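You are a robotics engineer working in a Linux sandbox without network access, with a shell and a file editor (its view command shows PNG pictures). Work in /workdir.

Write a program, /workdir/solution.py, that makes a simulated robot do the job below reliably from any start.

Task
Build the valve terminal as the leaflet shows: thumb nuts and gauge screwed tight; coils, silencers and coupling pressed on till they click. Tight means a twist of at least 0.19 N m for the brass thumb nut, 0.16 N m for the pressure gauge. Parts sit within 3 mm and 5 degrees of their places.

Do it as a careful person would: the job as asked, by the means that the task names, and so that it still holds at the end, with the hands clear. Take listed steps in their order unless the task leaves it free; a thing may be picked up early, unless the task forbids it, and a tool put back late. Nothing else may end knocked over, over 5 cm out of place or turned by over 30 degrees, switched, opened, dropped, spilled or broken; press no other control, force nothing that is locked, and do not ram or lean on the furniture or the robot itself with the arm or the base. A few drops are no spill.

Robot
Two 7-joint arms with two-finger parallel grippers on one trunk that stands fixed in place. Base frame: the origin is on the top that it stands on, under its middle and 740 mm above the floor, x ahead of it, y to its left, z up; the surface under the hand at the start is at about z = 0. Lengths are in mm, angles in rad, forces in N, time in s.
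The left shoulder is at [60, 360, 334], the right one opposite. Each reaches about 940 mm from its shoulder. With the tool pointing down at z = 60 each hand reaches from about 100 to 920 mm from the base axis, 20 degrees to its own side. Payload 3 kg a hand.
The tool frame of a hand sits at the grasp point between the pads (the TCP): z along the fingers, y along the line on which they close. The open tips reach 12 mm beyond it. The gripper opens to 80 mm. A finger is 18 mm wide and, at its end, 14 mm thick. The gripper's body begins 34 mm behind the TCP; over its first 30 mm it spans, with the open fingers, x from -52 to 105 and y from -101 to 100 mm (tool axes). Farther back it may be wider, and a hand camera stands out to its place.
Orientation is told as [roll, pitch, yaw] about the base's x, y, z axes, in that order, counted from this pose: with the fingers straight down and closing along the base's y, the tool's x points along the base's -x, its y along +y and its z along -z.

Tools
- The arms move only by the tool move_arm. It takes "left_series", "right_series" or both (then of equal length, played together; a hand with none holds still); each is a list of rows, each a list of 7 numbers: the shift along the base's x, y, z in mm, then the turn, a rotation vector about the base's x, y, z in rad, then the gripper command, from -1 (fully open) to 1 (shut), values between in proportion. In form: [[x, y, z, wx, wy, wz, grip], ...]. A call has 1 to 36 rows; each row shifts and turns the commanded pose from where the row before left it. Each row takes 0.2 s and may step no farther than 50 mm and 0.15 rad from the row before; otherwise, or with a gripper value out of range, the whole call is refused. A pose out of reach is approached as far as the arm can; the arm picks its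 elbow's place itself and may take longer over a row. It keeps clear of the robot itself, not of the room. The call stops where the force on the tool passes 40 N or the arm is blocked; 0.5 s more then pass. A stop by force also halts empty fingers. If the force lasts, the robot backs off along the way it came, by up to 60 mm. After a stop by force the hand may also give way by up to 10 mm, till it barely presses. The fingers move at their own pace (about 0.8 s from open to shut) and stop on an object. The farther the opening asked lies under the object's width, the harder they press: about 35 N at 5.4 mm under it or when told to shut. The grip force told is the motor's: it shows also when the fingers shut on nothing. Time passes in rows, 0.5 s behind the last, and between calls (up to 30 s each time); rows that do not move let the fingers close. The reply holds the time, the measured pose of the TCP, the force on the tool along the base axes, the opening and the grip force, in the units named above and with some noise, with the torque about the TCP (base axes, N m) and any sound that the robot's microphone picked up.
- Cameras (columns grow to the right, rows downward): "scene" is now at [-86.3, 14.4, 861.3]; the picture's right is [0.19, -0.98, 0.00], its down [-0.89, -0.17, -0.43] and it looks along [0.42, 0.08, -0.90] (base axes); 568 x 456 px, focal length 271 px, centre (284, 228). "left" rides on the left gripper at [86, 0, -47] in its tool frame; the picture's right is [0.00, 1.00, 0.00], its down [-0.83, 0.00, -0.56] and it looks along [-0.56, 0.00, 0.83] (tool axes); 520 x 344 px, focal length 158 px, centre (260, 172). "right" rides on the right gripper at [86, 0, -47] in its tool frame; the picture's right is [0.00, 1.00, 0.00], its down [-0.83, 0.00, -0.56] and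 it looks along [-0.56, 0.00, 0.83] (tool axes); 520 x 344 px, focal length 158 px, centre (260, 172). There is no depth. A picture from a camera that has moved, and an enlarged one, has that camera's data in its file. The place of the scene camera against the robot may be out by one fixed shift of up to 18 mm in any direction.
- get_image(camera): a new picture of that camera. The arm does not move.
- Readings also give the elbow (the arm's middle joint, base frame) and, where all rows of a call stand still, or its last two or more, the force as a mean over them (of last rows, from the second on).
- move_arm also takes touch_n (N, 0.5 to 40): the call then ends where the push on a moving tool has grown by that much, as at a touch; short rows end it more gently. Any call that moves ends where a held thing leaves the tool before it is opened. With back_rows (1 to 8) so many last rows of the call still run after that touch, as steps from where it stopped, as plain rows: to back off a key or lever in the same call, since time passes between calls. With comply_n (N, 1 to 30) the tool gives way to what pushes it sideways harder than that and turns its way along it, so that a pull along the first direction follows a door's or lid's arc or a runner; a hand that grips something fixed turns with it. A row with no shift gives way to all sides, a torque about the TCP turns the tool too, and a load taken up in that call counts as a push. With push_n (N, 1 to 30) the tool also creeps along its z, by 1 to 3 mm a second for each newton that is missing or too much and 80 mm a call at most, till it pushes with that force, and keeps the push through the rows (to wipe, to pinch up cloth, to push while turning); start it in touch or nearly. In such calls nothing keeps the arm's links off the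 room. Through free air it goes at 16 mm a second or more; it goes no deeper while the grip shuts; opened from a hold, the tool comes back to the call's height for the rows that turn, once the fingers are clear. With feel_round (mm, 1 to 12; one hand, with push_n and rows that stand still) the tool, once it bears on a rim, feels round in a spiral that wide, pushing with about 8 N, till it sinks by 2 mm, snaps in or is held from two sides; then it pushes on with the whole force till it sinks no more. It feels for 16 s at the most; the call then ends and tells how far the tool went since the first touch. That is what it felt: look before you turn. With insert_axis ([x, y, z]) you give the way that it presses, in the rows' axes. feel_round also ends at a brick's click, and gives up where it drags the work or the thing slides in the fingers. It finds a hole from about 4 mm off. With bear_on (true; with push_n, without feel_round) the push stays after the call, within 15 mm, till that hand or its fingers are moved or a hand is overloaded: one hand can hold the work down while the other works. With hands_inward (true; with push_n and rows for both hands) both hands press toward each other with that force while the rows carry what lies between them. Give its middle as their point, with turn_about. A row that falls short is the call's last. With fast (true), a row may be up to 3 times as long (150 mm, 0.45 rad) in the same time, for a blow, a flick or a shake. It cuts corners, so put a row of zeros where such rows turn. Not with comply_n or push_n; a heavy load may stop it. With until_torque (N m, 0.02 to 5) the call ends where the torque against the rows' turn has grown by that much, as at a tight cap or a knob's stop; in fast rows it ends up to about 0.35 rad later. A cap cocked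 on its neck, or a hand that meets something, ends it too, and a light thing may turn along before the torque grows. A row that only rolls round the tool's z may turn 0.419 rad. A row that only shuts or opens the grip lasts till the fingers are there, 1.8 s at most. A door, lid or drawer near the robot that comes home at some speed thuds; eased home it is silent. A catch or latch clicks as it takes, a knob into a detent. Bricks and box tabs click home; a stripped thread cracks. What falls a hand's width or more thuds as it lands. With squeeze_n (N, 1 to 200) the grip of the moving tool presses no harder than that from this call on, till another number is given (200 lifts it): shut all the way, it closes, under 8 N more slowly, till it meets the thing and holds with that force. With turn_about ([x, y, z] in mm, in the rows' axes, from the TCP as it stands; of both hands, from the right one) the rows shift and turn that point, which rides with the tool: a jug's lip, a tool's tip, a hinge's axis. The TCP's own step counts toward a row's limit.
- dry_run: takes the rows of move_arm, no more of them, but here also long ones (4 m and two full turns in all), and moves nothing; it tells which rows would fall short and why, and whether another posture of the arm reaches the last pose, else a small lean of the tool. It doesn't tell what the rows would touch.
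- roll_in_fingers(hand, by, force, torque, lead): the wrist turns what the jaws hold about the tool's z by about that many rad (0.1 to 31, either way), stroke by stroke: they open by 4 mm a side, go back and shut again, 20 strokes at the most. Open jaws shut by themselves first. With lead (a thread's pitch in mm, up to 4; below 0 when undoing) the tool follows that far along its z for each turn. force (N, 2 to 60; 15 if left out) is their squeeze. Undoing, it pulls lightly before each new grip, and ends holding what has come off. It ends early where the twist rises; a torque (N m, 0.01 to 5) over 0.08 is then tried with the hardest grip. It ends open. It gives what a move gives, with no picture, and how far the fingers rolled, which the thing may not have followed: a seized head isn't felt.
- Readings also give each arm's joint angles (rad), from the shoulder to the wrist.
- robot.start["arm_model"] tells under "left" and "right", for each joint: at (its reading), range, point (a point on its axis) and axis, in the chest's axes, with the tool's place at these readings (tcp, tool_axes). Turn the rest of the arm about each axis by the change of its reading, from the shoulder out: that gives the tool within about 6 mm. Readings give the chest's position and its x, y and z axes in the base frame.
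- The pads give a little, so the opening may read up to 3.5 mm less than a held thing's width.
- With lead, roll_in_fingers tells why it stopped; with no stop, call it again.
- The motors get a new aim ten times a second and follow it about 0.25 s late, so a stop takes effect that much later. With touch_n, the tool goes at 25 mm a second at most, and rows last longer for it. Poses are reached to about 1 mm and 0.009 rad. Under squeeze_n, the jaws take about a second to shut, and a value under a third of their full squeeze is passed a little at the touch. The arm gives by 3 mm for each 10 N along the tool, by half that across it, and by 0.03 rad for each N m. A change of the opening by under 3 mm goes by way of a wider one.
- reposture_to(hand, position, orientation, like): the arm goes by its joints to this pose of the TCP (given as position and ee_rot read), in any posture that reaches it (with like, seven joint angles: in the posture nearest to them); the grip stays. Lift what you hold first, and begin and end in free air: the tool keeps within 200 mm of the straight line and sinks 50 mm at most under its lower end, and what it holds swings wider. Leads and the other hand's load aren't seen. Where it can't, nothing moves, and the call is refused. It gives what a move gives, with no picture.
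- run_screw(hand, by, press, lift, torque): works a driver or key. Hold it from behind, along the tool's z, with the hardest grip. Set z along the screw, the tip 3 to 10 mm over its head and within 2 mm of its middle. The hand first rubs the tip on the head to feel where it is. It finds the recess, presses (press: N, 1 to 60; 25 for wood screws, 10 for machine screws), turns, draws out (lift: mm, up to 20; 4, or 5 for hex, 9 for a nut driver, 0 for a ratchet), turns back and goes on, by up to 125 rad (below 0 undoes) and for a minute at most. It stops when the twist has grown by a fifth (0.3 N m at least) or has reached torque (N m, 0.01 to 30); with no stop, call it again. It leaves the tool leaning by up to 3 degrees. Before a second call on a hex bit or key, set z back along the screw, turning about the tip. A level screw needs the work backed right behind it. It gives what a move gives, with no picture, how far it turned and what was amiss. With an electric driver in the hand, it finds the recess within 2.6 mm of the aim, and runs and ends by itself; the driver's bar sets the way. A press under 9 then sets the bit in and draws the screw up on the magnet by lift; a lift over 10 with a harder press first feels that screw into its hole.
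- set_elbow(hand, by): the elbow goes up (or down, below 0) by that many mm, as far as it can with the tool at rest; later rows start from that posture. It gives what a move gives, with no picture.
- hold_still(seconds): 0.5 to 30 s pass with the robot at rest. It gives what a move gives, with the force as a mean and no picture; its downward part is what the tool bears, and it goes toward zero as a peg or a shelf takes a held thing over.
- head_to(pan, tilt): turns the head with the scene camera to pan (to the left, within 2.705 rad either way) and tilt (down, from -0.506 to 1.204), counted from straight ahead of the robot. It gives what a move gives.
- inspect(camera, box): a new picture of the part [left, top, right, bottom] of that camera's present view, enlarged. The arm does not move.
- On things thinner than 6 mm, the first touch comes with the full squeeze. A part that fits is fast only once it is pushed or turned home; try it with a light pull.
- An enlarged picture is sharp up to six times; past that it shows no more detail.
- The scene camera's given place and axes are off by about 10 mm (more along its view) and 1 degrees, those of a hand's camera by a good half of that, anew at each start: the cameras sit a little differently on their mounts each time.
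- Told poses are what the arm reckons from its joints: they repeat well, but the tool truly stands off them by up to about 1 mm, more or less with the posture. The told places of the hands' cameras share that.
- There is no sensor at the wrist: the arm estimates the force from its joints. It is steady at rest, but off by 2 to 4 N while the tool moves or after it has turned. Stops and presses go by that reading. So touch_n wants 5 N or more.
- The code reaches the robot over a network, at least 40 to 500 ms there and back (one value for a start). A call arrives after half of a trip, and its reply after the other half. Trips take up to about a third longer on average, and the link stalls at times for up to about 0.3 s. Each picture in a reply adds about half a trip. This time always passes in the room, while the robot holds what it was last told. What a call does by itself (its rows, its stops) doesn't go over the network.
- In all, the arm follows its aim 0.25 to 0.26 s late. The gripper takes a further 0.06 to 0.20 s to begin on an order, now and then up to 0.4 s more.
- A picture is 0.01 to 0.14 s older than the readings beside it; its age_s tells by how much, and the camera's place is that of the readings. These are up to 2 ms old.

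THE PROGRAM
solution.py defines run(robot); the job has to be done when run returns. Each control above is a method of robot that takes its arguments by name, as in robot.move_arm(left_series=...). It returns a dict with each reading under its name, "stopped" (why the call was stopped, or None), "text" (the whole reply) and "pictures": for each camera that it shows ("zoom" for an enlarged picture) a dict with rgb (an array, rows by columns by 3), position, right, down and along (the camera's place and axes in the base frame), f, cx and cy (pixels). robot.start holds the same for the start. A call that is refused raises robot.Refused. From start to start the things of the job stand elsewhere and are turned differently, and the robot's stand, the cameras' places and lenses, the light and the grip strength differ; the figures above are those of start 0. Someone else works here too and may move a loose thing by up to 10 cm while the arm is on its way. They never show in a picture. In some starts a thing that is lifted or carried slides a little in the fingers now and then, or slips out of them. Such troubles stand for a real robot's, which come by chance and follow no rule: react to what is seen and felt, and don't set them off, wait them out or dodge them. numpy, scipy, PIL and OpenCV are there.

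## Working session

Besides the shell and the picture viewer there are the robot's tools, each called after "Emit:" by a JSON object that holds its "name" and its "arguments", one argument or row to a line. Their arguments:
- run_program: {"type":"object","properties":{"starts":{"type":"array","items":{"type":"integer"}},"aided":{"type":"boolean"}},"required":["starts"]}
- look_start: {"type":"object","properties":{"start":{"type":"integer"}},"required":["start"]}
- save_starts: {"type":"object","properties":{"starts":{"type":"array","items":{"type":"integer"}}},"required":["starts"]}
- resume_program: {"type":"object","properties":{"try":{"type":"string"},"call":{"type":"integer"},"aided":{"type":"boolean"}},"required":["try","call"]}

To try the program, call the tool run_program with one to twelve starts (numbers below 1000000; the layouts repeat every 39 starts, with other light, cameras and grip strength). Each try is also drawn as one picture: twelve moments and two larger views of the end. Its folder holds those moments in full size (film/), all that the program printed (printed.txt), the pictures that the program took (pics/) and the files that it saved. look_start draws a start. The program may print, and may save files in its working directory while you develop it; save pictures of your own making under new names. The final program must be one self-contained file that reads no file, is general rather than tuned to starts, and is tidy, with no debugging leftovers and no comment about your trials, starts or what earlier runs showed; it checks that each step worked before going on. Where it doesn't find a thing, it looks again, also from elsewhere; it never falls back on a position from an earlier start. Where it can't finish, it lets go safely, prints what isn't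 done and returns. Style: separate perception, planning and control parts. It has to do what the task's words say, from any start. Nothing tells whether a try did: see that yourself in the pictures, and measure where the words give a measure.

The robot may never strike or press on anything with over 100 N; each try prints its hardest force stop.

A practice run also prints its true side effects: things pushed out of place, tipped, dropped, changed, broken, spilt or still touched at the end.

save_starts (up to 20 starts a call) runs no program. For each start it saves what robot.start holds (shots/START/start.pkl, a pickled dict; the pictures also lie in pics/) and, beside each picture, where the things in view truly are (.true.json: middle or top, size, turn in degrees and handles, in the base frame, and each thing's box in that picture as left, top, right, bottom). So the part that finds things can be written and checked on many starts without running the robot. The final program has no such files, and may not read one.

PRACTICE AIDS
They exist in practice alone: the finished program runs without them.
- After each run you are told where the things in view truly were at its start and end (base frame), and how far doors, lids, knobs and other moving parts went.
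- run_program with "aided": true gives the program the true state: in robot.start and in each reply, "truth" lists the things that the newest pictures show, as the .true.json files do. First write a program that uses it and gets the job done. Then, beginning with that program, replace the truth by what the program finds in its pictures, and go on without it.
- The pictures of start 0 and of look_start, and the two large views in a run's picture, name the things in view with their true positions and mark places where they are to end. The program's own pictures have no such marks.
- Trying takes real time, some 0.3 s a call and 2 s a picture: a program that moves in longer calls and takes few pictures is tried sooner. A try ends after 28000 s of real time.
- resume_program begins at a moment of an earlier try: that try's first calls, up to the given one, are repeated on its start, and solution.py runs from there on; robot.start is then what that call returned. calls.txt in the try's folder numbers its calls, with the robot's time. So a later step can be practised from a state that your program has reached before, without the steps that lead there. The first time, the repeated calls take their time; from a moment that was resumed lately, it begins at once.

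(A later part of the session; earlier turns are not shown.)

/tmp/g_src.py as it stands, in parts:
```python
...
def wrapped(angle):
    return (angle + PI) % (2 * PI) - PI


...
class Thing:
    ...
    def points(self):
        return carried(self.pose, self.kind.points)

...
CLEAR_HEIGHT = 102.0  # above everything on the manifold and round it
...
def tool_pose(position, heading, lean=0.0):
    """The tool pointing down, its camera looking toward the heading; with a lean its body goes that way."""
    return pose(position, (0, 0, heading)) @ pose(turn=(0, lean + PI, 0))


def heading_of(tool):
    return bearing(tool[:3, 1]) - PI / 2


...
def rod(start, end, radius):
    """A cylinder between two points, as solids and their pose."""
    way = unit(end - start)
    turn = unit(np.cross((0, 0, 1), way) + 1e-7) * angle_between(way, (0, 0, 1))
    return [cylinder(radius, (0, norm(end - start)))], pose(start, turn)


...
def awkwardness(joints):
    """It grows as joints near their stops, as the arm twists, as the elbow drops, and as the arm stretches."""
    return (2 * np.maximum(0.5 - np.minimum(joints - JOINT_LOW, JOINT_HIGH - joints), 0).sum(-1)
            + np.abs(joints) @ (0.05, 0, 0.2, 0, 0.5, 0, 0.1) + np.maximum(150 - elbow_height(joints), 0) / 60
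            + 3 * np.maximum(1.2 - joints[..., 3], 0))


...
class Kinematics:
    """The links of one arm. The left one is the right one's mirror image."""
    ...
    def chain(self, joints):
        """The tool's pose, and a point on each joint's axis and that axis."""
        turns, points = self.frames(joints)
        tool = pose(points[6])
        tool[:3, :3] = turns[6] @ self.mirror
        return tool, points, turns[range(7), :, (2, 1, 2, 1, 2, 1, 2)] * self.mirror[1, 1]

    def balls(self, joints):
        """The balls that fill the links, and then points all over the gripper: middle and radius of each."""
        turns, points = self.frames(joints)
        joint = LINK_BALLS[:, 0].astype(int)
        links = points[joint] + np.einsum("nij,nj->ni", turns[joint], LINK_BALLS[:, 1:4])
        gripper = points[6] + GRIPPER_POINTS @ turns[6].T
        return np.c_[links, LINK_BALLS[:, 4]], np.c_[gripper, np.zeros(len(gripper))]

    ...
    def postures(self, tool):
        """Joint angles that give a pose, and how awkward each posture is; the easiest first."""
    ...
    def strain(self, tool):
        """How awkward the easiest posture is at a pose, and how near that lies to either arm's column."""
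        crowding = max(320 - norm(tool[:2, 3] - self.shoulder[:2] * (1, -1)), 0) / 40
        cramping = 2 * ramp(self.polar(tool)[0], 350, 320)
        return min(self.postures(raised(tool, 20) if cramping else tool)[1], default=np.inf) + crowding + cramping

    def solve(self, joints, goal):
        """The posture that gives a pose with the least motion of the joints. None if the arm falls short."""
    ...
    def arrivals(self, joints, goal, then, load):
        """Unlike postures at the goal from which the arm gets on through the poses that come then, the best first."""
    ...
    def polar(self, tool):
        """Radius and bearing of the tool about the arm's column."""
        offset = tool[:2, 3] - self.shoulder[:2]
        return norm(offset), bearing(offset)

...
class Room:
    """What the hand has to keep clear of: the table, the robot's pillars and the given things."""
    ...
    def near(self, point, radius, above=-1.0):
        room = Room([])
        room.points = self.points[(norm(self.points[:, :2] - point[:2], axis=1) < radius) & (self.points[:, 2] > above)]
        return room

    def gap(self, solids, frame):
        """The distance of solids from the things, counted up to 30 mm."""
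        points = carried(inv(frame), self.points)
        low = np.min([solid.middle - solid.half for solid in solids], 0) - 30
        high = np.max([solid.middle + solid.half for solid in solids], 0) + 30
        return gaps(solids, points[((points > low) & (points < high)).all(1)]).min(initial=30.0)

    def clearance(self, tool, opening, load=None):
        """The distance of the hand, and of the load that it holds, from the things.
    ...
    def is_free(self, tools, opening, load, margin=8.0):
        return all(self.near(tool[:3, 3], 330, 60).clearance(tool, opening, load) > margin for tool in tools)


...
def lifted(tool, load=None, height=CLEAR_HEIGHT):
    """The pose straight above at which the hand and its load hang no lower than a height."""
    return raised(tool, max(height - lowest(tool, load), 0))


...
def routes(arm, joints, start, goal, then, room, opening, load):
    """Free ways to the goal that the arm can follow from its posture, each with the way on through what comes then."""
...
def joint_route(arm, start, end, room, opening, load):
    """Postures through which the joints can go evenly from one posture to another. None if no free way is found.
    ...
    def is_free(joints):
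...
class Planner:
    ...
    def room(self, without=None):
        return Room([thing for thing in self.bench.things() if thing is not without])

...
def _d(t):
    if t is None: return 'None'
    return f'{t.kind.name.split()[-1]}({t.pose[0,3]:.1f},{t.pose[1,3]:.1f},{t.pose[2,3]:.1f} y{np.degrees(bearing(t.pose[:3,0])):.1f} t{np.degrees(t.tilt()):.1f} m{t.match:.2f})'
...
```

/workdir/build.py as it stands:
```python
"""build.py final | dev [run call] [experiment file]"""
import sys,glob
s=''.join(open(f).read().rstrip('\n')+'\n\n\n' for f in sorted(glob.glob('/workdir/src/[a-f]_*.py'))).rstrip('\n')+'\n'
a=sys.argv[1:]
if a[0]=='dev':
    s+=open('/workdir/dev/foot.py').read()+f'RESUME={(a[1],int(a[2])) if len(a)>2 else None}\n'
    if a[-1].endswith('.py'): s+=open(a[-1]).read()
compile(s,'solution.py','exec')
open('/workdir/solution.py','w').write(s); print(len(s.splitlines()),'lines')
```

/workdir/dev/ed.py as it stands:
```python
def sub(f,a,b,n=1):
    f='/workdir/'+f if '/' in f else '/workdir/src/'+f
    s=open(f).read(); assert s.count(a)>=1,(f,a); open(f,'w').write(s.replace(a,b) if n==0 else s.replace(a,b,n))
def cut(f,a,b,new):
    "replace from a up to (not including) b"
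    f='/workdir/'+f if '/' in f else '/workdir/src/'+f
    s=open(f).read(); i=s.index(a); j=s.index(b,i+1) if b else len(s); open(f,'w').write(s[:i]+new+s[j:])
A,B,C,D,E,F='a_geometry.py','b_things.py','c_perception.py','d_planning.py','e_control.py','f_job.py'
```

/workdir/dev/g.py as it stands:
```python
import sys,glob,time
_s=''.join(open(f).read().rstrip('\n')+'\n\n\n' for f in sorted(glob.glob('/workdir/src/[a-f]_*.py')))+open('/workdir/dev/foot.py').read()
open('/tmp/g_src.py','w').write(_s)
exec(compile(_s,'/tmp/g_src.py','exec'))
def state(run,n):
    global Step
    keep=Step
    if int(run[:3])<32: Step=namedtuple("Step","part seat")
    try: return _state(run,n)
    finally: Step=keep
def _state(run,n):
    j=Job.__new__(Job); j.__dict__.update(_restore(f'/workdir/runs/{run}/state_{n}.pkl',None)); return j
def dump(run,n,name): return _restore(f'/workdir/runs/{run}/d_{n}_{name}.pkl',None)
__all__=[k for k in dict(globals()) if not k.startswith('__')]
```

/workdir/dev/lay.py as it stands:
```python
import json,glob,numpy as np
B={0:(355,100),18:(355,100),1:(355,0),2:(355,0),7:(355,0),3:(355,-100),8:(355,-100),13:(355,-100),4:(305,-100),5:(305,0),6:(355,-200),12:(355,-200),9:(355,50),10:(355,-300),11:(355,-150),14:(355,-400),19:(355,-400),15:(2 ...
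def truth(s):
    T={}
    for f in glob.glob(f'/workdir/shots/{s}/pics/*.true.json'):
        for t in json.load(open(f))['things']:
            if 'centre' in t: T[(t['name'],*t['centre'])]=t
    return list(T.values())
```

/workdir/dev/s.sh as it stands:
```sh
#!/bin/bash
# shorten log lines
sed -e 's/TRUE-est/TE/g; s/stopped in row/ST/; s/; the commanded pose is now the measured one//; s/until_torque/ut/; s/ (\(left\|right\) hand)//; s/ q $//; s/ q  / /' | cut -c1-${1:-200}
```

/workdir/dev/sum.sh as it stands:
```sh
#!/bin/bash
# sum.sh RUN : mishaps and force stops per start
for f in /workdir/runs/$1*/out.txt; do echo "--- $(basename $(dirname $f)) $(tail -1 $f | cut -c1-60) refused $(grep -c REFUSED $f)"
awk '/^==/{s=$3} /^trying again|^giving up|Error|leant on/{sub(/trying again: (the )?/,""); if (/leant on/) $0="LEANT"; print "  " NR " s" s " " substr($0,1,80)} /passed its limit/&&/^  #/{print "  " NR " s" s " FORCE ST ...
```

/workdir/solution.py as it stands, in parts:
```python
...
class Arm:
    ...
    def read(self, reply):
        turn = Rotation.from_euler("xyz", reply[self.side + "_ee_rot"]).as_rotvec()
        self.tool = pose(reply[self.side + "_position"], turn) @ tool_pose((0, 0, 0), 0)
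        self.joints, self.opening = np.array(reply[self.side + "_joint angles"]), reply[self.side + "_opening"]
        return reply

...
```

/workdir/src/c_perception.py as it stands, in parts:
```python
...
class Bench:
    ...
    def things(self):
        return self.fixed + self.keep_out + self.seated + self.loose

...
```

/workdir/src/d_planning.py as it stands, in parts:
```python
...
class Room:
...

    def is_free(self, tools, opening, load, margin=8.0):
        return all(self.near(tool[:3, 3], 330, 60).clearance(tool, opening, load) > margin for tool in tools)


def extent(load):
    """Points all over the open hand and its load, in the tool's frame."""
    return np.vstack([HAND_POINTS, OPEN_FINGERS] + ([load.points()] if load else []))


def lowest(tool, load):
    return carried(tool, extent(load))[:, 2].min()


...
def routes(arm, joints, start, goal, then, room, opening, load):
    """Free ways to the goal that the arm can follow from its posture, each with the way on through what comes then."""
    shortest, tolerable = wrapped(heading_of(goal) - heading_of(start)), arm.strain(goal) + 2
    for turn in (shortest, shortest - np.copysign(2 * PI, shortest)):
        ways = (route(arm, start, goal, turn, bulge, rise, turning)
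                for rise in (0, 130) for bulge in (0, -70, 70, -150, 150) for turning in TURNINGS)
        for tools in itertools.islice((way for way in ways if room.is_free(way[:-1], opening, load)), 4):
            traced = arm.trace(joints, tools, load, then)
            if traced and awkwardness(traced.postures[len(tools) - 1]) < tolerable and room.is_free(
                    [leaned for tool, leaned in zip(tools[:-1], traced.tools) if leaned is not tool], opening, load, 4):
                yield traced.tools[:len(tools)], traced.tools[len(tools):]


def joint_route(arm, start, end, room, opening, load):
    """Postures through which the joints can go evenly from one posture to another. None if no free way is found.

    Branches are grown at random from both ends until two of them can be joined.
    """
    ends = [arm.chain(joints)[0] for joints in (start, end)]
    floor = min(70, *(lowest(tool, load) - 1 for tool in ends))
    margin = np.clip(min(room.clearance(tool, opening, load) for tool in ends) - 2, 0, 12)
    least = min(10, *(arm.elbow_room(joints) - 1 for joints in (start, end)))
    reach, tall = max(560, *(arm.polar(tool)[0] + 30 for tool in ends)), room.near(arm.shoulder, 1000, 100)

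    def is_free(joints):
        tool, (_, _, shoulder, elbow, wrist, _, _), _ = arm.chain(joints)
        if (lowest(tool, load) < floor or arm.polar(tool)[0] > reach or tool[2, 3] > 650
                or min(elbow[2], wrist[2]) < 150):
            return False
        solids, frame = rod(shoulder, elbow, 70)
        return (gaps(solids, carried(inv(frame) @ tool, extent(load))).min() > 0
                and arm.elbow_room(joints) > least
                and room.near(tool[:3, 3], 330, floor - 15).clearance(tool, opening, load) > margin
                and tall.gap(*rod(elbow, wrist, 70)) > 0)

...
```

```bash
cd /workdir/dev && export OMP_NUM_THREADS=1 OPENBLAS_NUM_THREADS=1; cat > t80.py <<'E'
from g import *
j=state('042_start172',289)
print([ (t.kind.name,_d(t)) for t in j.bench.fixed])
K=Kinematics('right')
q=np.array([-2.4,-0.8,2.3,2.2,1.1,0.6,-0.9])
q=K.solve(q,tool_pose((564.4,-465.4,21.3),0))
print(q)
tool,pts,axes=K.chain(q); print(pts)
links,gr=K.balls(q)
for t in j.bench.things():
    P=t.points()
    d=cdist(links[:,:3],P)-links[:,3:]
    i,k=np.unravel_index(d.argmin(),d.shape)
    if d.min()<120: print(t.kind.name, d.min(), i, links[i], P[k])
print(j.planner.room().clearance(tool,73.7))
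E
PYTHONPATH=. python t80.py; ls ../runs/042_start172/pics | head -20; cat ../shots/172/pics/*scene*.true.json 2>/dev/null | head -c 1500; ls ../shots/172 ../shots/172/pics
```

```text
000_left.json
000_left.png
000_right.json
000_right.png
000_scene.json
000_scene.png
013_scene.json
013_scene.png
014_zoom.json
014_zoom.png
015_zoom.json
015_zoom.png
016_zoom.json
016_zoom.png
017_zoom.json
017_zoom.png
018_zoom.json
018_zoom.png
019_zoom.json
019_zoom.png
{"time_s": 0.0, "things": [{"name": "seal plate", "centre": [224.0, 154.0, 12.0], "size": [24.0, 56.0, 4.0], "yaw": -88.0, "tilt": 0, "foot_top_z": [10.0, 14.0], "box": [221, 240, 229, 254]}, {"name": "solenoid valve", "centre": [385.0, -41.0, 26.0], "size": [24.0, 56.0, 51.0], "yaw": 77.0, "tilt": 0, "foot_top_z": [0.0, 51.0], "box": [266, 195, 273, 210]}, {"name": "seal plate", "centre": [229.0, 212.0, 12.0], "size": [24.0, 56.0, 4.0], "yaw": -82.0, "tilt": 0, "foot_top_z": [10.0, 14.0], "box": [205, 240, 214, 256]}, {"name": "solenoid valve", "centre": [100.0, -4.0, 26.0], "size": [24.0, 56.0, 51.0], "yaw": -79.0, "tilt": 0, "foot_top_z": [0.0, 51.0], "box": [266, 262, 275, 274]}, {"name": "seal plate", "centre": [232.0, 271.0, 12.0], "size": [24.0, 56.0, 4.0], "yaw": -94.0, "tilt": 0, "foot_top_z": [10.0, 14.0], "box": [190, 242, 198, 257]}, {"name": "blanking block", "centre": [-6.0, 157.0, 14.0], "size": [24.0, 56.0, 28.0], "yaw": -65.0, "tilt": 0, "foot_top_z": [0.0, 28.0], "box": [221, 301, 237, 319]}, {"name": "seal plate", "centre": [223.0, 315.0, 12.0], "size": [24.0, 56.0, 4.0], "yaw": -94.0, "tilt": 0, "foot_top_z": [10.0, 14.0], "box": [178, 246, 186, 261]}, {"name": "solenoid valve", "centre": [325.0, 166.0, 26.0], "size": [24.0, 56.0, 51.0], "yaw": 128.0, "tilt": 0, "foot_top_z": [0.0, 51.0], "box": [213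, 216, 228, 231]}, {"name": "clamp bar", "centre": [367.0, -364.0, 4.0], "size": [240.0, 16.0, 8.0], "yaw": 144.0, "tilt": 0, "foot_top_z": [0.0, 8.0], "box": ../shots/172:
pics
start.pkl

../shots/172/pics:
000_left.json
000_left.png
000_left.true.json
000_right.json
000_right.png
000_right.true.json
000_scene.json
000_scene.png
000_scene.true.jsonTraceback (most recent call last):
  File "/workdir/dev/t80.py", line 1, in <module>
    from g import *
  File "/workdir/dev/g.py", line 4, in <module>
    exec(compile(_s,'/tmp/g_src.py','exec'))
    ~~~~^^^^^^^^^^^^^^^^^^^^^^^^^^^^^^^^^^^^
  File "/tmp/g_src.py", line 11, in <module>
    import cv2
ModuleNotFoundError: No module named 'cv2'
```

```bash
cd /workdir/dev && export OMP_NUM_THREADS=1 OPENBLAS_NUM_THREADS=1; cp -r ../src /tmp/src_042 ; cp -r ../src ../dev/src_042; cat > e90.py <<'E'
from ed import *
sub(D,'''    def is_free(self, tools, opening, load, margin=8.0):
        return all(self.near(tool[:3, 3], 330, 60).clearance(tool, opening, load) > margin for tool in tools)
''','''    def is_free(self, tools, opening, load, margin=8.0):
        return all(self.near(tool[:3, 3], 330, 60).clearance(tool, opening, load) > margin for tool in tools)

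    @functools.cached_property
    def heights(self):
        return KDTree(self.points[self.points[:, 2] > CLEAR_HEIGHT])

    def leeway(self, arm, postures):
        """The least distance of an arm's links from the tall things, counted up to 10 mm."""
        balls = np.vstack([arm.balls(joints)[0] for joints in postures])
        return min((self.heights.query(balls[:, :3], distance_upper_bound=70)[0] - balls[:, 3]).min(), 10)
''')
sub(D,'''    shortest, tolerable = wrapped(heading_of(goal) - heading_of(start)), arm.strain(goal) + 2
''','''    shortest, tolerable = wrapped(heading_of(goal) - heading_of(start)), arm.strain(goal) + 2
    leeway = room.leeway(arm, [joints]) - 5
''')
sub(D,'''            if traced and awkwardness(traced.postures[len(tools) - 1]) < tolerable and room.is_free(
                    [leaned for tool, leaned in zip(tools[:-1], traced.tools) if leaned is not tool], opening, load, 4):
                yield traced.tools[:len(tools)], traced.tools[len(tools):]
''','''            if not traced or awkwardness(traced.postures[len(tools) - 1]) >= tolerable:
                continue
            leaned = [each for tool, each in zip(tools[:-1], traced.tools) if each is not tool]
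            if room.is_free(leaned, opening, load, 4) and room.leeway(arm, traced.postures) > leeway:
                yield traced.tools[:len(tools)], traced.tools[len(tools):]
''')
sub(D,'''    reach, tall = max(560, *(arm.polar(tool)[0] + 30 for tool in ends)), room.near(arm.shoulder, 1000, 100)
''','''    reach, tall = max(560, *(arm.polar(tool)[0] + 30 for tool in ends)), room.near(arm.shoulder, 1000, 100)
    leeway = room.leeway(arm, (start, end)) - 3
''')
sub(D,'''                and tall.gap(*rod(elbow, wrist, 70)) > 0)''','''                and tall.gap(*rod(elbow, wrist, 70)) > 0 and room.leeway(arm, [joints]) > leeway)''')
E
python e90.py && cat k.py
```

```text
"""kinematic dry test: python k.py layouts..."""
import sys,glob,time,pickle,collections
_s=''.join(open(f).read().rstrip('\n')+'\n\n\n' for f in sorted(glob.glob('/workdir/src/[a-f]_*.py')))
open('/tmp/k_src.py','w').write(_s); exec(compile(_s,'/tmp/k_src.py','exec'))
import lay
def _t(T): return f'[{T[0,3]:.0f},{T[1,3]:.0f},{T[2,3]:.0f} h{np.degrees(wrapped(heading_of(T))):.0f} l{-np.degrees(np.arctan2(T[2,0],-T[2,2])):.0f}]'
class Fake:
    class Refused(Exception): pass
    def __init__(s,n):
        s.start=pickle.load(open(f'/workdir/shots/{n}/start.pkl','rb')); s.K={h:Kinematics(h) for h in SIDES}
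        s.q={h:np.array(s.start[h+'_joint angles']) for h in SIDES}; s.o={h:80. for h in SIDES}; s.t=0; s.c=collections.Counter()
        s.T={h:pose(s.start[h+'_position'],Rotation.from_euler('xyz',s.start[h+'_ee_rot']).as_rotvec())@tool_pose((0,0,0),0) for h in SIDES}; s.w=0
    def reply(s,text=''):
        r={'stopped':None,'text':text}
        for h in SIDES:
            T=s.T[h]; r.update({h+'_position':T[:3,3].tolist(),h+'_ee_rot':Rotation.from_matrix((T@tool_pose((0,0,0),0))[:3,:3]).as_euler('xyz'),h+'_joint angles':s.q[h],h+'_opening':s.o[h]})
        return r
    def go(s,h,rows):
        q,T=s.q[h],s.T[h]
        for r in rows:
            for G in between(T,moved(T,r[:3],r[3:6])):
                n=s.K[h].solve(q,G)
                if n is None: return q,T,False
                q,T=n,G
        return q,T,True
    def move_arm(s,**k):
        h='left' if 'left_series' in k else 'right'; rows=k[h+'_series']
        assert len(rows)<=36 and max(norm(r[:3]) for r in rows)<=50
        s.q[h],s.T[h],ok=s.go(h,rows); s.o[h]=(1-rows[-1][6])*40 or s.w; s.t+=.2*len(rows)+.7
        return s.reply()
    def dry_run(s,**k):
        h='left' if 'left_series' in k else 'right'
        return s.reply('every row is in reach' if s.go(h,k[h+'_series'])[2] else 'no')
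    def reposture_to(s,hand,position,orientation,like):
        G=pose(position,Rotation.from_euler('xyz',orientation).as_rotvec())@tool_pose((0,0,0),0)
        q=np.array(like); a,b=s.T[hand][:3,3],G[:3,3]; sw=np.array([s.K[hand].chain(x)[0][:3,3] for x in np.linspace(s.q[hand],q,12)])
        d=unit(b-a); off=sw-a; off=off-np.clip(off@d,0,norm(b-a))[:,None]*d
        if norm(off,axis=1).max()>200 or sw[:,2].min()<min(a[2],b[2])-50: s.c['refused']+=1; raise s.Refused()
        s.q[hand],s.T[hand]=q,G; s.t+=2.5; s.c['rep']+=1
        return s.reply()
def test(n,V=False):
    run=None
    if '_' in n: run=n; n=int(n.split('start')[1])%39
    n=int(n)
    R=Fake(n); j=Job(R); M=pose((*lay.B[n],0)); t0=time.process_time()
    for arm in j.arms.values():
        arm.rise(308); arm.move(drawn_in(arm.links,arm.aim,420)); arm.park(Room([Thing(UNSEEN, pose())]))
    room=Room([Thing(SURROUNDINGS,M),usual_leaflet(M)]); cal={}
    for arm in sorted(j.arms.values(),key=lambda a:a.links.polar(M)[0]):
        cal[arm.side]=sum(arm.gets_to(t,room) for t in calibration_poses(arm.links,M)); arm.park(room)
    j.bench=b=Bench({h:M for h in cal if cal[h]>=3}); j.planner=Planner(b); b.fix(usual_leaflet(M)); b.seen[:]=True
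    for t in lay.truth(n):
        k=next((p for p in PARTS if p.name.split()[-1]==t['name'].split()[-1]),None)
        if k and not any(norm(o.middle[:2]-t['centre'][:2])<8 for o in b.loose):
            P=pose((*t['centre'][:2],10*(k is PLATE)),(0,0,np.radians(t['yaw']+90)))
            if t['tilt']>30: P=P@k.rests[1]
            b.loose.append(Thing(k,P))
    import os
    if os.path.exists(f'/tmp/bench_{n}.pkl'):
        class U(pickle.Unpickler):
            def persistent_load(s,n): return globals()[n]
        o=U(open(f'/tmp/bench_{n}.pkl','rb')).load(); b.loose,b.keep_out,b.fixed[1]=[t for t in o.loose if t.match>.62],o.keep_out,o.fixed[1]
    if run:
        class U(pickle.Unpickler):
            def persistent_load(s,n): return globals().get(n)
        L=sorted(glob.glob(f'/workdir/runs/{run}/state_*.pkl'),key=lambda f:int(f.split('_')[-1][:-4]))
        o=U(open(L[0],'rb')).load()['bench']; tr=b.loose; b.loose,b.keep_out,b.fixed[1]=[t for t in o.loose if t.match>.62],o.keep_out,o.fixed[1]
        b.loose+=[t for t in tr if t.kind in PARTS and all(norm(t.middle-u.middle)>30 for u in b.loose)]
    Arm.look=lambda *a,**k:[]
    def stock(s,v,p,close=False):
        f=[t for t in s.loose if norm(t.middle[:2]-p.mean(0)[:2])<100]
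        for t in f: t.match=1
        return f
    Bench.take_stock=stock
    G=globals(); G['fit_pose']=lambda v,t,*a,**k:Thing(t.kind,t.pose); G['fit_load']=lambda v,t,l:l; G['fit_seated']=lambda v,t,o:t
    def take(s,g): R.w=g.width; s.grip(0); s.grasp=g
    Arm.take=take
    Job.insert=lambda s,step:s.arm.follow([raised(s.arm.aim,step.part.thread-step.part.entry-5)])
    Arm.meets=lambda *a:True
    Job.search=lambda s:iter([0])
    def sd(s,f=Job.set_down):
        R.c['setdown']+=1; f(s); t=b.loose[-1]; r=min(t.kind.rests,key=lambda r:norm(r[2,:3]-t.pose[2,:3]))
        A=t.pose@inv(r); b.loose[-1]=Thing(t.kind,pose((*A[:2,3],0),(0,0,bearing(A[:3,0])))@r)
    j.set_down=lambda:sd(j)
    worst=(0,'')
    for work,step in j.agenda:
        if work==PUT_ON and not any(t.kind is step.part for t in b.loose): b.seated.append(Thing(step.part,M@step.seat)); print('   missing',step.part.name); continue
        R.w=step.part.widths[1]; j.planner.detours=[]; t=time.process_time(); side=j.arm and j.arm.side
        try: j.persist(j.put_on,step) if work==PUT_ON else j.persist(j.screw,step,True)
        except LookupError as e:
            print('   FAIL',work,step.part.name,e,[t.middle.round() for t in b.loose if t.kind is step.part]); b.seated.append(Thing(step.part,M@step.seat))
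            if j.arm: j.arm.grasp=None
        worst=max(worst,(round(time.process_time()-t,1),step.part.name)); R.c['swap']+=side!=j.arm.side
        if V: print(work,step.part.name,j.arm.side,_t(j.arm.tool),j.arm.joints.round(1),f'{time.process_time()-t:.1f}')
    j.persist(j.withdraw)
    print(n,lay.B[n],cal,f't{R.t:.0f} cpu{time.process_time()-t0:.0f}',worst,dict(R.c),flush=True)
if __name__=='__main__':
    for n in sys.argv[1:]:
        if n!='v': test(n,'v' in sys.argv)
```

```bash
cd /workdir/dev && export OMP_NUM_THREADS=1 OPENBLAS_NUM_THREADS=1; cat > e91.py <<'E'
from ed import *
sub(D,'counted up to 10 mm."""\n        balls','counted up to 15 mm."""\n        balls')
sub(D,'distance_upper_bound=70)[0] - balls[:, 3]).min(), 10)','distance_upper_bound=75)[0] - balls[:, 3]).min(), 15)')
sub(D,'room.leeway(arm, [joints]) - 5','room.leeway(arm, [joints]) - 3')
E
python e91.py; cat > t81.py <<'E'
from g import *
j=state('042_start172',289)
K=Kinematics('right'); room=j.planner.room()
T=tool_pose((564.4,-465.4,21.3),0)
q0=K.solve(np.array([-2.3,-0.5,2.2,2.3,0.7,0.7,-0.7]),tool_pose((500,-465.4,200),0))
print(room.leeway(K,[q0]))
print(len(list(routes(K,q0,K.chain(q0)[0],lifted(T),[T],room,74,None))))
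for q in itertools.islice(K.arrivals(q0,lifted(T),[T],None),4):
    t=time.time(); w=joint_route(K,q0,q,room,74,None)
    print(q.round(1),room.leeway(K,[q]),w and len(w),len(list(routes(K,q,K.chain(q)[0],lifted(T),[T],room,74,None))),time.time()-t)
print(Room([]).leeway(K,[q0]))
E
python t81.py; grep -n "fit_resting" k.py | head -2; sed -i "s/G\['fit_seated'\]=lambda v,t,o:t$/G['fit_seated']=G['fit_resting']=lambda v,t,o:t/" k.py; timeout 550 python k.py 042_start172 042_start21 042_start123 042_start20 2>&1 | tail -30
```

```text
15
0
[-0.2  0.3 -0.   2.3  0.   0.5 -0.2] 15 2 4 0.4875807762145996
[-0.7  0.3  0.5  2.3 -0.3  0.5 -0. ] 15 1 4 0.35120487213134766
[ 0.3  0.3 -0.5  2.3  0.3  0.5 -0.4] 15 3 4 0.42206883430480957
[-1.1  0.5  0.9  2.3 -0.6  0.6  0.2] 15 1 4 0.25380802154541016
15
   missing pressure gauge
16 (305, -50) {'right': 5, 'left': 5} t871 cpu79 (17.2, 'valve coil') {'rep': 87, 'swap': 4, 'setdown': 5}
Traceback (most recent call last):
  File "/workdir/dev/k.py", line 99, in <module>
    if n!='v': test(n,'v' in sys.argv)
               ~~~~^^^^^^^^^^^^^^^^^^^
  File "/workdir/dev/k.py", line 45, in test
    R=Fake(n); j=Job(R); M=pose((*lay.B[n],0)); t0=time.process_time()
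  File "/workdir/dev/k.py", line 10, in __init__
    s.start=pickle.load(open(f'/workdir/shots/{n}/start.pkl','rb')); s.K={h:Kinematics(h) for h in SIDES}
                        ~~~~^^^^^^^^^^^^^^^^^^^^^^^^^^^^^^^^^^^^^^
FileNotFoundError: [Errno 2] No such file or directory: '/workdir/shots/21/start.pkl'
```

```bash
cd /workdir/dev && export OMP_NUM_THREADS=1 OPENBLAS_NUM_THREADS=1; timeout 570 python k.py 042_start123 042_start201 042_start175 042_start252 042_start118 042_start131 2>&1 | tail -30 | cut -c1-200
```

```text
6 (355, -200) {'right': 5, 'left': 5} t861 cpu69 (21.1, 'valve coil') {'rep': 94, 'setdown': 3, 'swap': 6}
trying again: the right arm fell short of [ 355. -222.   68.]
6 (355, -200) {'right': 5, 'left': 5} t883 cpu60 (16.2, 'valve coil') {'rep': 94, 'setdown': 3, 'swap': 6}
trying again: the left arm finds no way to [ 258. -316.  144.]
trying again: the right arm fell short of [ 228. -424.   37.]
trying again: the right arm fell short of [ 228. -424.   37.]
trying again: the right arm finds no way to [ 287. -430.  114.]
   missing hose coupling
   missing silencer
19 (355, -400) {'right': 5, 'left': 5} t1085 cpu99 (30.2, 'seal plate') {'rep': 193, 'setdown': 4, 'swap': 10}
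   missing silencer
18 (355, 100) {'left': 5, 'right': 5} t769 cpu37 (14.3, 'valve coil') {'rep': 89, 'swap': 5}
1 (355, 0) {'right': 5, 'left': 5} t750 cpu39 (9.0, 'blanking block') {'rep': 47, 'setdown': 2, 'swap': 2}
   missing thumb nut
trying again: the right arm finds no way to [ 221. -247.  125.]
   missing pressure gauge
trying again: the right arm finds no way to [ 287. -430.  114.]
   missing silencer
14 (355, -400) {'right': 5, 'left': 5} t927 cpu88 (24.2, 'valve coil') {'rep': 164, 'swap': 10, 'setdown': 2}
```

```bash
cd /workdir && python build.py dev && python -c "import ast;ast.parse(open('solution.py').read())"
```

```text
2360 lines
```

Emit:
{"name": "run_program", "arguments": {
  "starts": [24,25,26,27,28,54,211,160],
  "aided": true
}}

```text
start 24: the program ran to its end; ended at 1559 s after 814 calls; force stops 0; side effects: none; picture: runs/043_start24/film.png
truly, at the start (base frame, mm): seal plate middle [285.0, 48.0, 12.0], turned -93.0 degrees; solenoid valve middle [461.0, -147.0, 26.0], turned -101.0 degrees; seal plate middle [282.0, 118.0, 12.0], turned -86.0 degrees; solenoid valve middle [405.0, -36.0, 26.0], turned 2.0 degrees; seal plate middle [280.0, 160.0, 12.0], turned -90.0 degrees; blanking block middle [487.0, -56.0, 14.0], turned 125.0 degrees; seal plate middle [280.0, 216.0, 12.0], turned -90.0 degrees; solenoid valve middle [472.0, 25.0, 26.0], turned 139.0 degrees; clamp bar middle [475.0, -499.0, 4.0], turned 89.0 degrees; brass thumb nut middle [187.0, -288.0, 8.0], turned -146.0 degrees; brass thumb nut middle [441.0, -195.0, 8.0], turned 80.0 degrees; valve coil middle [390.0, 111.0, 14.0], turned -21.0 degrees; valve coil middle [163.0, -118.0, 14.0], turned 125.0 degrees; pressure gauge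 middle [204.0, -400.0, 17.0], turned -89.0 degrees; silencer middle [424.0, -473.0, 23.0], turned -178.0 degrees; silencer middle [444.0, -259.0, 23.0], turned 42.0 degrees
truly, at the end (base frame, mm): solenoid valve middle [355.0, -84.0, 57.0], turned -90.0 degrees; solenoid valve middle [355.0, -216.0, 57.0], turned -90.0 degrees; blanking block middle [355.0, -172.0, 46.0], turned -90.0 degrees; solenoid valve middle [355.0, -128.0, 57.0], turned -90.0 degrees; clamp bar middle [339.0, -150.0, 64.0], turned -90.0 degrees; brass thumb nut middle [339.0, -258.0, 75.0], turned -77.0 degrees; brass thumb nut middle [339.0, -42.0, 75.0], turned -122.0 degrees; valve coil middle [369.0, -84.0, 74.0], turned 10.0 degrees; valve coil middle [369.0, -128.0, 74.0], turned 156.0 degrees; valve coil middle [369.0, -216.0, 74.0], turned 162.0 degrees; pressure gauge middle [287.0, -180.0, 38.0], turned 54.0 degrees; silencer middle [287.0, -240.0, 39.0], turned -6.0 degrees; silencer middle [287.0, -60.0, 39.0], turned 79.0 degrees; hose coupling middle [287.0, -120.0, 33.0], turned 141.0 degrees

start 25: the program ran to its end; ended at 1127 s after 699 calls; force stops 0; side effects: none; picture: runs/043_start25/film.png
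truly, at the start (base frame, mm): seal plate middle [280.0, 98.0, 12.0], turned -90.0 degrees; solenoid valve middle [116.0, 173.0, 26.0], turned -96.0 degrees; seal plate middle [277.0, 151.0, 12.0], turned -92.0 degrees; solenoid valve middle [357.0, 187.0, 26.0], turned -152.0 degrees; seal plate middle [287.0, 200.0, 12.0], turned -91.0 degrees; blanking block middle [476.0, 164.0, 14.0], turned -174.0 degrees; seal plate middle [289.0, 270.0, 12.0], turned -92.0 degrees; solenoid valve middle [405.0, 100.0, 26.0], turned -57.0 degrees; clamp bar middle [476.0, -192.0, 4.0], turned -68.0 degrees; brass thumb nut middle [546.0, -356.0, 8.0], turned 129.0 degrees; brass thumb nut middle [458.0, -408.0, 8.0], turned 1.0 degrees; valve coil middle [428.0, 8.0, 14.0], turned -118.0 degrees; valve coil middle [484.0, 235.0, 14.0], turned -119.0 degrees; valve coil middle [217.0, 288.0, 14.0], turned 108.0 degrees; pressure gauge middle [365.0, -364.0, 17.0], turned 77.0 degrees; silencer middle [219.0, -235.0, 23.0], turned -94.0 degrees
truly, at the end (base frame, mm): solenoid valve middle [355.0, -166.0, 57.0], turned -90.0 degrees; seal plate middle [355.0, -122.0, 30.0], turned 90.0 degrees; solenoid valve middle [355.0, -78.0, 57.0], turned -90.0 degrees; seal plate middle [355.0, -166.0, 30.0], turned -90.0 degrees; blanking block middle [355.0, -122.0, 46.0], turned -90.0 degrees; solenoid valve middle [355.0, -34.0, 57.0], turned -90.0 degrees; clamp bar middle [339.0, -100.0, 64.0], turned 90.0 degrees; brass thumb nut middle [339.0, 8.0, 75.0], turned 115.0 degrees; brass thumb nut middle [339.0, -208.0, 75.0], turned 67.0 degrees; valve coil middle [369.0, -78.0, 74.0], turned 18.0 degrees; valve coil middle [369.0, -34.0, 74.0], turned -104.0 degrees; valve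 coil middle [369.0, -166.0, 74.0], turned -13.0 degrees; pressure gauge middle [287.0, -130.0, 38.0], turned 132.0 degrees; silencer middle [287.0, -10.0, 39.0], turned 33.0 degrees; silencer middle [287.0, -190.0, 39.0], turned -25.0 degrees; hose coupling middle [287.0, -70.0, 33.0], turned 92.0 degrees

start 26: the program ran to its end; ended at 1272 s after 730 calls; force stops 1, the hardest at 40 N; side effects: none; picture: runs/043_start26/film.png
truly, at the start (base frame, mm): seal plate middle [280.0, -2.0, 12.0], turned -90.0 degrees; solenoid valve middle [346.0, 218.0, 26.0], turned -175.0 degrees; seal plate middle [280.0, 45.0, 12.0], turned -107.0 degrees; solenoid valve middle [195.0, -333.0, 26.0], turned 18.0 degrees; seal plate middle [288.0, 101.0, 12.0], turned -91.0 degrees; blanking block middle [258.0, 254.0, 14.0], turned 113.0 degrees; seal plate middle [280.0, 162.0, 12.0], turned -88.0 degrees; solenoid valve middle [428.0, -94.0, 26.0], turned -180.0 degrees; clamp bar middle [448.0, -536.0, 4.0], turned -84.0 degrees; brass thumb nut middle [473.0, -195.0, 8.0], turned 3.0 degrees; brass thumb nut middle [335.0, -424.0, 8.0], turned -48.0 degrees; valve coil middle [248.0, -113.0, 14.0], turned 15.0 degrees; valve coil middle [562.0, 198.0, 14.0], turned -149.0 degrees; valve coil middle [362.0, 132.0, 14.0], turned -98.0 degrees; pressure gauge middle [462.0, -358.0, 17.0], turned -94.0 degrees; silencer middle [216.0, -252.0, 23.0], turned 99.0 degrees
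truly, at the end (base frame, mm): solenoid valve middle [355.0, -178.0, 57.0], turned -90.0 degrees; solenoid valve middle [355.0, -266.0, 57.0], turned -90.0 degrees; blanking block middle [355.0, -222.0, 46.0], turned -90.0 degrees; seal plate middle [355.0, -266.0, 30.0], turned 90.0 degrees; solenoid valve middle [355.0, -134.0, 57.0], turned -90.0 degrees; clamp bar middle [338.0, -200.0, 64.0], turned 90.0 degrees; brass thumb nut middle [339.0, -92.0, 75.0], turned 156.0 degrees; brass thumb nut middle [339.0, -308.0, 75.0], turned -93.0 degrees; valve coil middle [369.0, -266.0, 74.0], turned 15.0 degrees; valve coil middle [369.0, -134.0, 74.0], turned -119.0 degrees; valve coil middle [369.0, -178.0, 74.0], turned -121.0 degrees; pressure gauge middle [287.0, -230.0, 38.0], turned 63.0 degrees; silencer middle [287.0, -110.0, 39.0], turned -178.0 degrees; silencer middle [287.0, -290.0, 39.0], turned 142.0 degrees; hose coupling middle [287.0, -170.0, 33.0], turned -93.0 degrees

start 27: the program ran to its end; ended at 1367 s after 733 calls; force stops 0; side effects: none; picture: runs/043_start27/film.png
truly, at the start (base frame, mm): seal plate middle [179.0, 54.0, 12.0], turned -81.0 degrees; solenoid valve middle [448.0, 197.0, 26.0], turned 107.0 degrees; seal plate middle [174.0, 106.0, 12.0], turned -94.0 degrees; solenoid valve middle [285.0, 165.0, 26.0], turned 108.0 degrees; seal plate middle [175.0, 168.0, 12.0], turned -89.0 degrees; blanking block middle [11.0, 188.0, 14.0], turned 49.0 degrees; seal plate middle [185.0, 224.0, 12.0], turned -89.0 degrees; solenoid valve middle [-27.0, -121.0, 26.0], turned 167.0 degrees; clamp bar middle [274.0, -560.0, 4.0], turned 180.0 degrees; brass thumb nut middle [65.0, -240.0, 8.0],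 turned -119.0 degrees; brass thumb nut middle [120.0, -258.0, 8.0], turned 93.0 degrees; valve coil middle [391.0, 266.0, 14.0], turned -164.0 degrees; valve coil middle [258.0, 90.0, 14.0], turned 77.0 degrees; valve coil middle [424.0, -98.0, 14.0], turned 19.0 degrees; pressure gauge middle [414.0, -414.0, 17.0], turned 114.0 degrees; silencer middle [393.0, -339.0, 23.0], turned 54.0 degrees
truly, at the end (base frame, mm): solenoid valve middle [255.0, -84.0, 58.0], turned -90.0 degrees; seal plate middle [255.0, -128.0, 30.0], turned 90.0 degrees; solenoid valve middle [255.0, -128.0, 58.0], turned -90.0 degrees; seal plate middle [255.0, -172.0, 30.0], turned 90.0 degrees; blanking block middle [255.0, -172.0, 46.0], turned -90.0 degrees; seal plate middle [255.0, -216.0, 30.0], turned -89.0 degrees; solenoid valve middle [255.0, -216.0, 58.0], turned -90.0 degrees; clamp bar middle [239.0, -150.0, 64.0], turned -90.0 degrees; brass thumb nut middle [239.0, -42.0, 76.0], turned -19.0 degrees; brass thumb nut middle [120.0, -258.0, 8.0], turned 93.0 degrees; valve coil middle [391.0, 266.0, 14.0], turned -164.0 degrees; valve coil middle [258.0, 90.0, 14.0], turned 77.0 degrees; valve coil middle [424.0, -98.0, 14.0], turned 19.0 degrees; pressure gauge middle [414.0, -414.0, 17.0], turned 114.0 degrees; silencer middle [367.0, -6.0, 23.0], turned 171.0 degrees; silencer middle [393.0, -339.0, 23.0], turned 54.0 degrees
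^^^^^^^^^^^^^^^^^
  File "solution.py", line 1805, in hop
    reply = self.read(self.robot.reposture_to(hand=self.side, position=tool[:3, 3].tolist(),
                      ~~~~~~~~~~~~~~~~~~~~~~~^^^^^^^^^^^^^^^^^^^^^^^^^^^^^^^^^^^^^^^^^^^^^^^
                                              orientation=angles.tolist(), like=end.tolist()))
                                              ^^^^^^^^^^^^^^^^^^^^^^^^^^^^^^^^^^^^^^^^^^^^^^^
  File "solution.py", line 2284, in g
    if s.t > s.limit: raise SystemError('dev limit')
                      ^^^^^^^^^^^^^^^^^^^^^^^^^^^^^^
SystemError: dev limit

start 28: the program ran to its end; ended at 1004 s after 639 calls; force stops 0; side effects: none; picture: runs/043_start28/film.png
truly, at the start (base frame, mm): seal plate middle [278.0, 191.0, 12.0], turned -94.0 degrees; solenoid valve middle [371.0, 263.0, 26.0], turned -158.0 degrees; seal plate middle [280.0, 254.0, 12.0], turned -90.0 degrees; solenoid valve middle [229.0, 28.0, 26.0], turned 44.0 degrees; seal plate middle [279.0, 302.0, 12.0], turned -83.0 degrees; blanking block middle [448.0, 215.0, 14.0], turned 154.0 degrees; seal plate middle [284.0, 366.0, 12.0], turned -90.0 degrees; solenoid valve middle [364.0, 411.0, 26.0], turned -72.0 degrees; clamp bar middle [152.0, -169.0, 4.0], turned 96.0 degrees; brass thumb nut middle [472.0, -236.0, 8.0], turned -93.0 degrees; brass thumb nut middle [474.0, -303.0, 8.0], turned 153.0 degrees; valve coil middle [485.0, -77.0, 14.0], turned 161.0 degrees; valve coil middle [343.0, 183.0, 14.0], turned -134.0 degrees; valve coil middle [495.0, 427.0, 14.0], turned -55.0 degrees; pressure gauge middle [391.0, -418.0, 17.0], turned 82.0 degrees; silencer middle [257.0, -446.0, 23.0], turned -128.0 degrees
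truly, at the end (base frame, mm): seal plate middle [355.0, -66.0, 30.0], turned -90.0 degrees; solenoid valve middle [355.0, 66.0, 57.0], turned -90.0 degrees; seal plate middle [355.0, -22.0, 30.0], turned 90.0 degrees; solenoid valve middle [355.0, -66.0, 57.0], turned -91.0 degrees; blanking block middle [355.0, -22.0, 46.0], turned 90.0 degrees; seal plate middle [355.0, 22.0, 30.0], turned -90.0 degrees; solenoid valve middle [355.0, 22.0, 57.0], turned -90.0 degrees; clamp bar middle [339.0, 0.0, 64.0], turned 90.0 degrees; brass thumb nut middle [339.0, 108.0, 75.0], turned -177.0 degrees; brass thumb nut middle [339.0, -108.0, 75.0], turned -170.0 degrees; valve coil middle [369.0, 22.0, 74.0], turned 176.0 degrees; valve coil middle [369.0, 66.0, 74.0], turned -179.0 degrees; valve coil middle [369.0, -66.0, 74.0], turned -70.0 degrees; pressure gauge middle [287.0, -30.0, 38.0], turned 105.0 degrees; silencer middle [287.0, -90.0, 39.0], turned 165.0 degrees; silencer middle [287.0, 90.0, 39.0], turned -24.0 degrees

start 54: the program ran to its end; ended at 2157 s after 1180 calls; force stops 0; side effects: none; picture: runs/043_start54/film.png
truly, at the start (base frame, mm): seal plate middle [179.0, 42.0, 12.0], turned -104.0 degrees; solenoid valve middle [293.0, 41.0, 26.0], turned -79.0 degrees; seal plate middle [178.0, 102.0, 12.0], turned -81.0 degrees; solenoid valve middle [378.0, -99.0, 26.0], turned -18.0 degrees; seal plate middle [188.0, 171.0, 12.0], turned -88.0 degrees; blanking block middle [37.0, 189.0, 14.0], turned 38.0 degrees; seal plate middle [180.0, 216.0, 12.0], turned -90.0 degrees; solenoid valve middle [368.0, 299.0, 26.0], turned -71.0 degrees; clamp bar middle [450.0, -387.0, 4.0], turned 172.0 degrees; brass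 thumb nut middle [141.0, -135.0, 8.0], turned -156.0 degrees; brass thumb nut middle [233.0, -330.0, 8.0], turned 135.0 degrees; valve coil middle [357.0, -10.0, 14.0], turned 85.0 degrees; valve coil middle [370.0, -197.0, 14.0], turned 89.0 degrees; valve coil middle [332.0, 107.0, 14.0], turned -97.0 degrees; pressure gauge middle [220.0, -556.0, 17.0], turned 120.0 degrees; silencer middle [278.0, -450.0, 23.0], turned -143.0 degrees
truly, at the end (base frame, mm): solenoid valve middle [255.0, -84.0, 57.0], turned -90.0 degrees; solenoid valve middle [255.0, -216.0, 57.0], turned -90.0 degrees; blanking block middle [255.0, -172.0, 46.0], turned 90.0 degrees; solenoid valve middle [255.0, -128.0, 57.0], turned -90.0 degrees; clamp bar middle [239.0, -150.0, 64.0], turned -90.0 degrees; brass thumb nut middle [239.0, -42.0, 75.0], turned 49.0 degrees; brass thumb nut middle [239.0, -258.0, 75.0], turned 175.0 degrees; valve coil middle [269.0, -84.0, 74.0], turned 102.0 degrees; valve coil middle [269.0, -128.0, 74.0], turned 93.0 degrees; valve coil middle [269.0, -216.0, 74.0], turned 107.0 degrees; pressure gauge middle [187.0, -180.0, 38.0], turned 22.0 degrees; silencer middle [187.0, -60.0, 39.0], turned -46.0 degrees; silencer middle [187.0, -240.0, 39.0], turned -95.0 degrees; hose coupling middle [187.0, -120.0, 34.0], turned -114.0 degrees

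start 211: the program ran to its end; ended at 1519 s after 878 calls; force stops 0; side effects: none; picture: runs/043_start211/film.png
truly, at the start (base frame, mm): seal plate middle [224.0, 154.0, 12.0], turned -88.0 degrees; solenoid valve middle [385.0, -41.0, 26.0], turned 77.0 degrees; seal plate middle [229.0, 212.0, 12.0], turned -82.0 degrees; solenoid valve middle [100.0, -4.0, 26.0], turned -79.0 degrees; seal plate middle [232.0, 271.0, 12.0], turned -94.0 degrees; blanking block middle [-6.0, 157.0, 14.0], turned -65.0 degrees; seal plate middle [223.0, 315.0, 12.0], turned -94.0 degrees; solenoid valve middle [325.0, 166.0, 26.0], turned 128.0 degrees; clamp bar middle [367.0, -364.0, 4.0], turned 144.0 degrees; brass thumb nut middle [394.0, -149.0, 8.0], turned -174.0 degrees; brass thumb nut middle [78.0, -207.0, 8.0], turned 84.0 degrees; valve coil middle [459.0, 232.0, 14.0], turned 168.0 degrees; valve coil middle [42.0, 215.0, 14.0], turned 13.0 degrees; valve coil middle [117.0, 75.0, 14.0], turned -153.0 degrees; hose coupling middle [449.0, -81.0, 17.0], turned 47.0 degrees; valve leaflet middle [590.0, -150.0, 133.0], turned -89.0 degrees
truly, at the end (base frame, mm): solenoid valve middle [305.0, -116.0, 57.0], turned -90.0 degrees; seal plate middle [305.0, -72.0, 30.0], turned -89.0 degrees; blanking block middle [305.0, -72.0, 46.0], turned -89.0 degrees; seal plate middle [305.0, -116.0, 30.0], turned 90.0 degrees; solenoid valve middle [305.0, 16.0, 57.0], turned -90.0 degrees; clamp bar middle [289.0, -50.0, 64.0], turned 90.0 degrees; brass thumb nut middle [289.0, 58.0, 75.0], turned 32.0 degrees; brass thumb nut middle [289.0, -158.0, 75.0], turned 102.0 degrees; valve coil middle [319.0, 16.0, 74.0], turned -176.0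 degrees; valve coil middle [319.0, -116.0, 74.0], turned 104.0 degrees; valve coil middle [319.0, -28.0, 74.0], turned -108.0 degrees; pressure gauge middle [237.0, -80.0, 38.0], turned 44.0 degrees; silencer middle [237.0, -140.0, 39.0], turned -161.0 degrees

start 160: the program ran to its end; ended at 1260 s after 892 calls; force stops 2, the hardest at 40 N; side effects: none; picture: runs/043_start160/film.png
truly, at the start (base frame, mm): seal plate middle [235.0, 102.0, 12.0], turned -91.0 degrees; solenoid valve middle [497.0, 207.0, 26.0], turned 179.0 degrees; seal plate middle [229.0, 146.0, 12.0], turned -93.0 degrees; solenoid valve middle [337.0, 269.0, 26.0], turned -52.0 degrees; seal plate middle [225.0, 215.0, 12.0], turned -88.0 degrees; blanking block middle [318.0, 135.0, 14.0], turned -87.0 degrees; seal plate middle [230.0, 266.0, 12.0], turned -90.0 degrees; solenoid valve middle [390.0, 86.0, 26.0], turned -175.0 degrees; clamp bar middle [404.0, -295.0, 4.0], turned -94.0 degrees; brass thumb nut middle [42.0, -241.0, 8.0], turned -73.0 degrees; brass thumb nut middle [382.0, -120.0, 8.0], turned -122.0 degrees; valve coil middle [369.0, 3.0, 14.0], turned -121.0 degrees; valve coil middle [114.0, 62.0, 14.0], turned -169.0 degrees; valve coil middle [454.0, -200.0, 14.0], turned -163.0 degrees; pressure gauge middle [331.0, -299.0, 17.0], turned -59.0 degrees; silencer middle [274.0, -338.0, 23.0], turned -46.0 degrees
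truly, at the end (base frame, mm): seal plate middle [305.0, -34.0, 30.0], turned 90.0 degrees; solenoid valve middle [305.0, -34.0, 58.0], turned -90.0 degrees; solenoid valve middle [305.0, -166.0, 58.0], turned -90.0 degrees; seal plate middle [305.0, -78.0, 30.0], turned -90.0 degrees; blanking block middle [305.0, -122.0, 46.0], turned -90.0 degrees; solenoid valve middle [305.0, -78.0, 58.0], turned -90.0 degrees; clamp bar middle [289.0, -100.0, 64.0], turned 90.0 degrees; brass thumb nut middle [42.0, -241.0, 8.0], turned -73.0 degrees; brass thumb nut middle [289.0, 8.0, 76.0], turned -88.0 degrees; valve coil middle [369.0, 3.0, 14.0], turned -121.0 degrees; valve coil middle [114.0, 62.0, 14.0], turned -169.0 degrees; valve coil middle [454.0, -200.0, 14.0], turned -163.0 degrees; pressure gauge middle [331.0, -299.0, 17.0], turned -59.0 degrees; silencer middle [192.0, 19.0, 23.0], turned 121.0 degrees; silencer middle [274.0, -338.0, 23.0], turned -46.0 degrees
^^^^^^^^^^^^^^^^^
  File "solution.py", line 1805, in hop
    reply = self.read(self.robot.reposture_to(hand=self.side, position=tool[:3, 3].tolist(),
                      ~~~~~~~~~~~~~~~~~~~~~~~^^^^^^^^^^^^^^^^^^^^^^^^^^^^^^^^^^^^^^^^^^^^^^^
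                                              orientation=angles.tolist(), like=end.tolist()))
                                              ^^^^^^^^^^^^^^^^^^^^^^^^^^^^^^^^^^^^^^^^^^^^^^^
  File "solution.py", line 2284, in g
    if s.t > s.limit: raise SystemError('dev limit')
                      ^^^^^^^^^^^^^^^^^^^^^^^^^^^^^^
SystemError: dev limit
```

```bash
cd /workdir && dev/sum.sh 043 30; cat dev/r.sh
```

```text
--- 043_start160 END t1260 real 1475 cpu 107 refused 233
  188 s1 FORCE STOP
  280 s3 FORCE STOP
  302 s4 right arm was stopped: stopped in row 1 (right hand): the held thing left the to
  612 s10 right arm finds no way to [  45. -236.  123.]
  635 s10 left arm finds no way to [  45. -236.  123.]
  695 s10 right arm finds no way to [  45. -236.  123.]
  718 s10 left arm finds no way to [  45. -236.  123.]
  777 s10 right arm finds no way to [  45. -236.  127.]
  800 s10 left arm finds no way to [  45. -236.  127.]
  863 s10 right arm finds no way to [  45. -236.  123.]
  887 s10 left arm finds no way to [  45. -236.  123.]
  948 s10 right arm finds no way to [  45. -236.  127.]
  971 s10 left arm finds no way to [  45. -236.  127.]
  1030 s10 right arm finds no way to [  45. -236.  123.]
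  1074 s10     if s.t > s.limit: raise SystemError('dev limit')
  1076 s10 SystemError: dev limit
--- 043_start211 END t1519 real 2068 cpu 208 refused 1
  379 s6 blanking block does not lie as it was seen
  741 s11 twist on the thumb nut does not rise to 0.19 N m
  881 s13 valve coil does not lie as it was seen
--- 043_start24 END t1559 real 1974 cpu 164 refused 1
  495 s10 thumb nut does not lie as it was seen
  524 s10 left arm finds no way to [ 125. -215.  118.]
--- 043_start25 END t1127 real 1462 cpu 72 refused 1
--- 043_start26 END t1272 real 1648 cpu 108 refused 1
  188 s2 FORCE STOP
--- 043_start27 END t1367 real 1850 cpu 440 refused 2
  198 s2 left arm was stopped: stopped (left hand): the held thing left the tool; the com
  233 s2 right arm was stopped: stopped (right hand): the held thing left the tool; the c
  456 s7 left arm finds no way to [ -26. -123.  124.]
  595 s9 left arm fell short of [  65. -235.   38.]
  611 s9 thumb nut does not lie as it was seen
  1016 s10     if s.t > s.limit: raise SystemError('dev limit')
  1018 s10 SystemError: dev limit
--- 043_start28 END t1004 real 1313 cpu 59 refused 0
--- 043_start54 END t2156 real 2785 cpu 341 refused 1
  602 s11 left arm finds no way to [ 238. -258.  114.]
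  654 s11 right arm finds no way to [ 239. -257.  114.]
  677 s11 fingers closed to 32.0 mm on the thumb nut
  698 s11 left arm finds no way to [ 238. -258.  114.]
  706 s11 right arm finds no way to [ 239. -257.  114.]
  751 s11 left arm finds no way to [ 238. -258.  114.]
  882 s11 twist on the thumb nut does not rise to 0.19 N m
  954 s11 right arm was stopped: stopped in row 1 (right hand): the held thing left the to
  1190 s16 right arm finds no way to [ 276. -450.  143.]
  1193 s16 right arm finds no way to [-233. -698.  325.]
#!/bin/bash
sed -e "s/'//g; s/reposture_to {hand: \([lr]\)[a-z]*, position: /RP \1 /; s/, orientation: [^]]*\], like://; s/F \[[^]]*\] T [-0-9.]* //; s/ it found no way there; nothing moved//; s/\(\.[0-9]\)[0-9]\([],]\)/\1\2/g" | /workdir/dev/s.sh ${1:-170}
```

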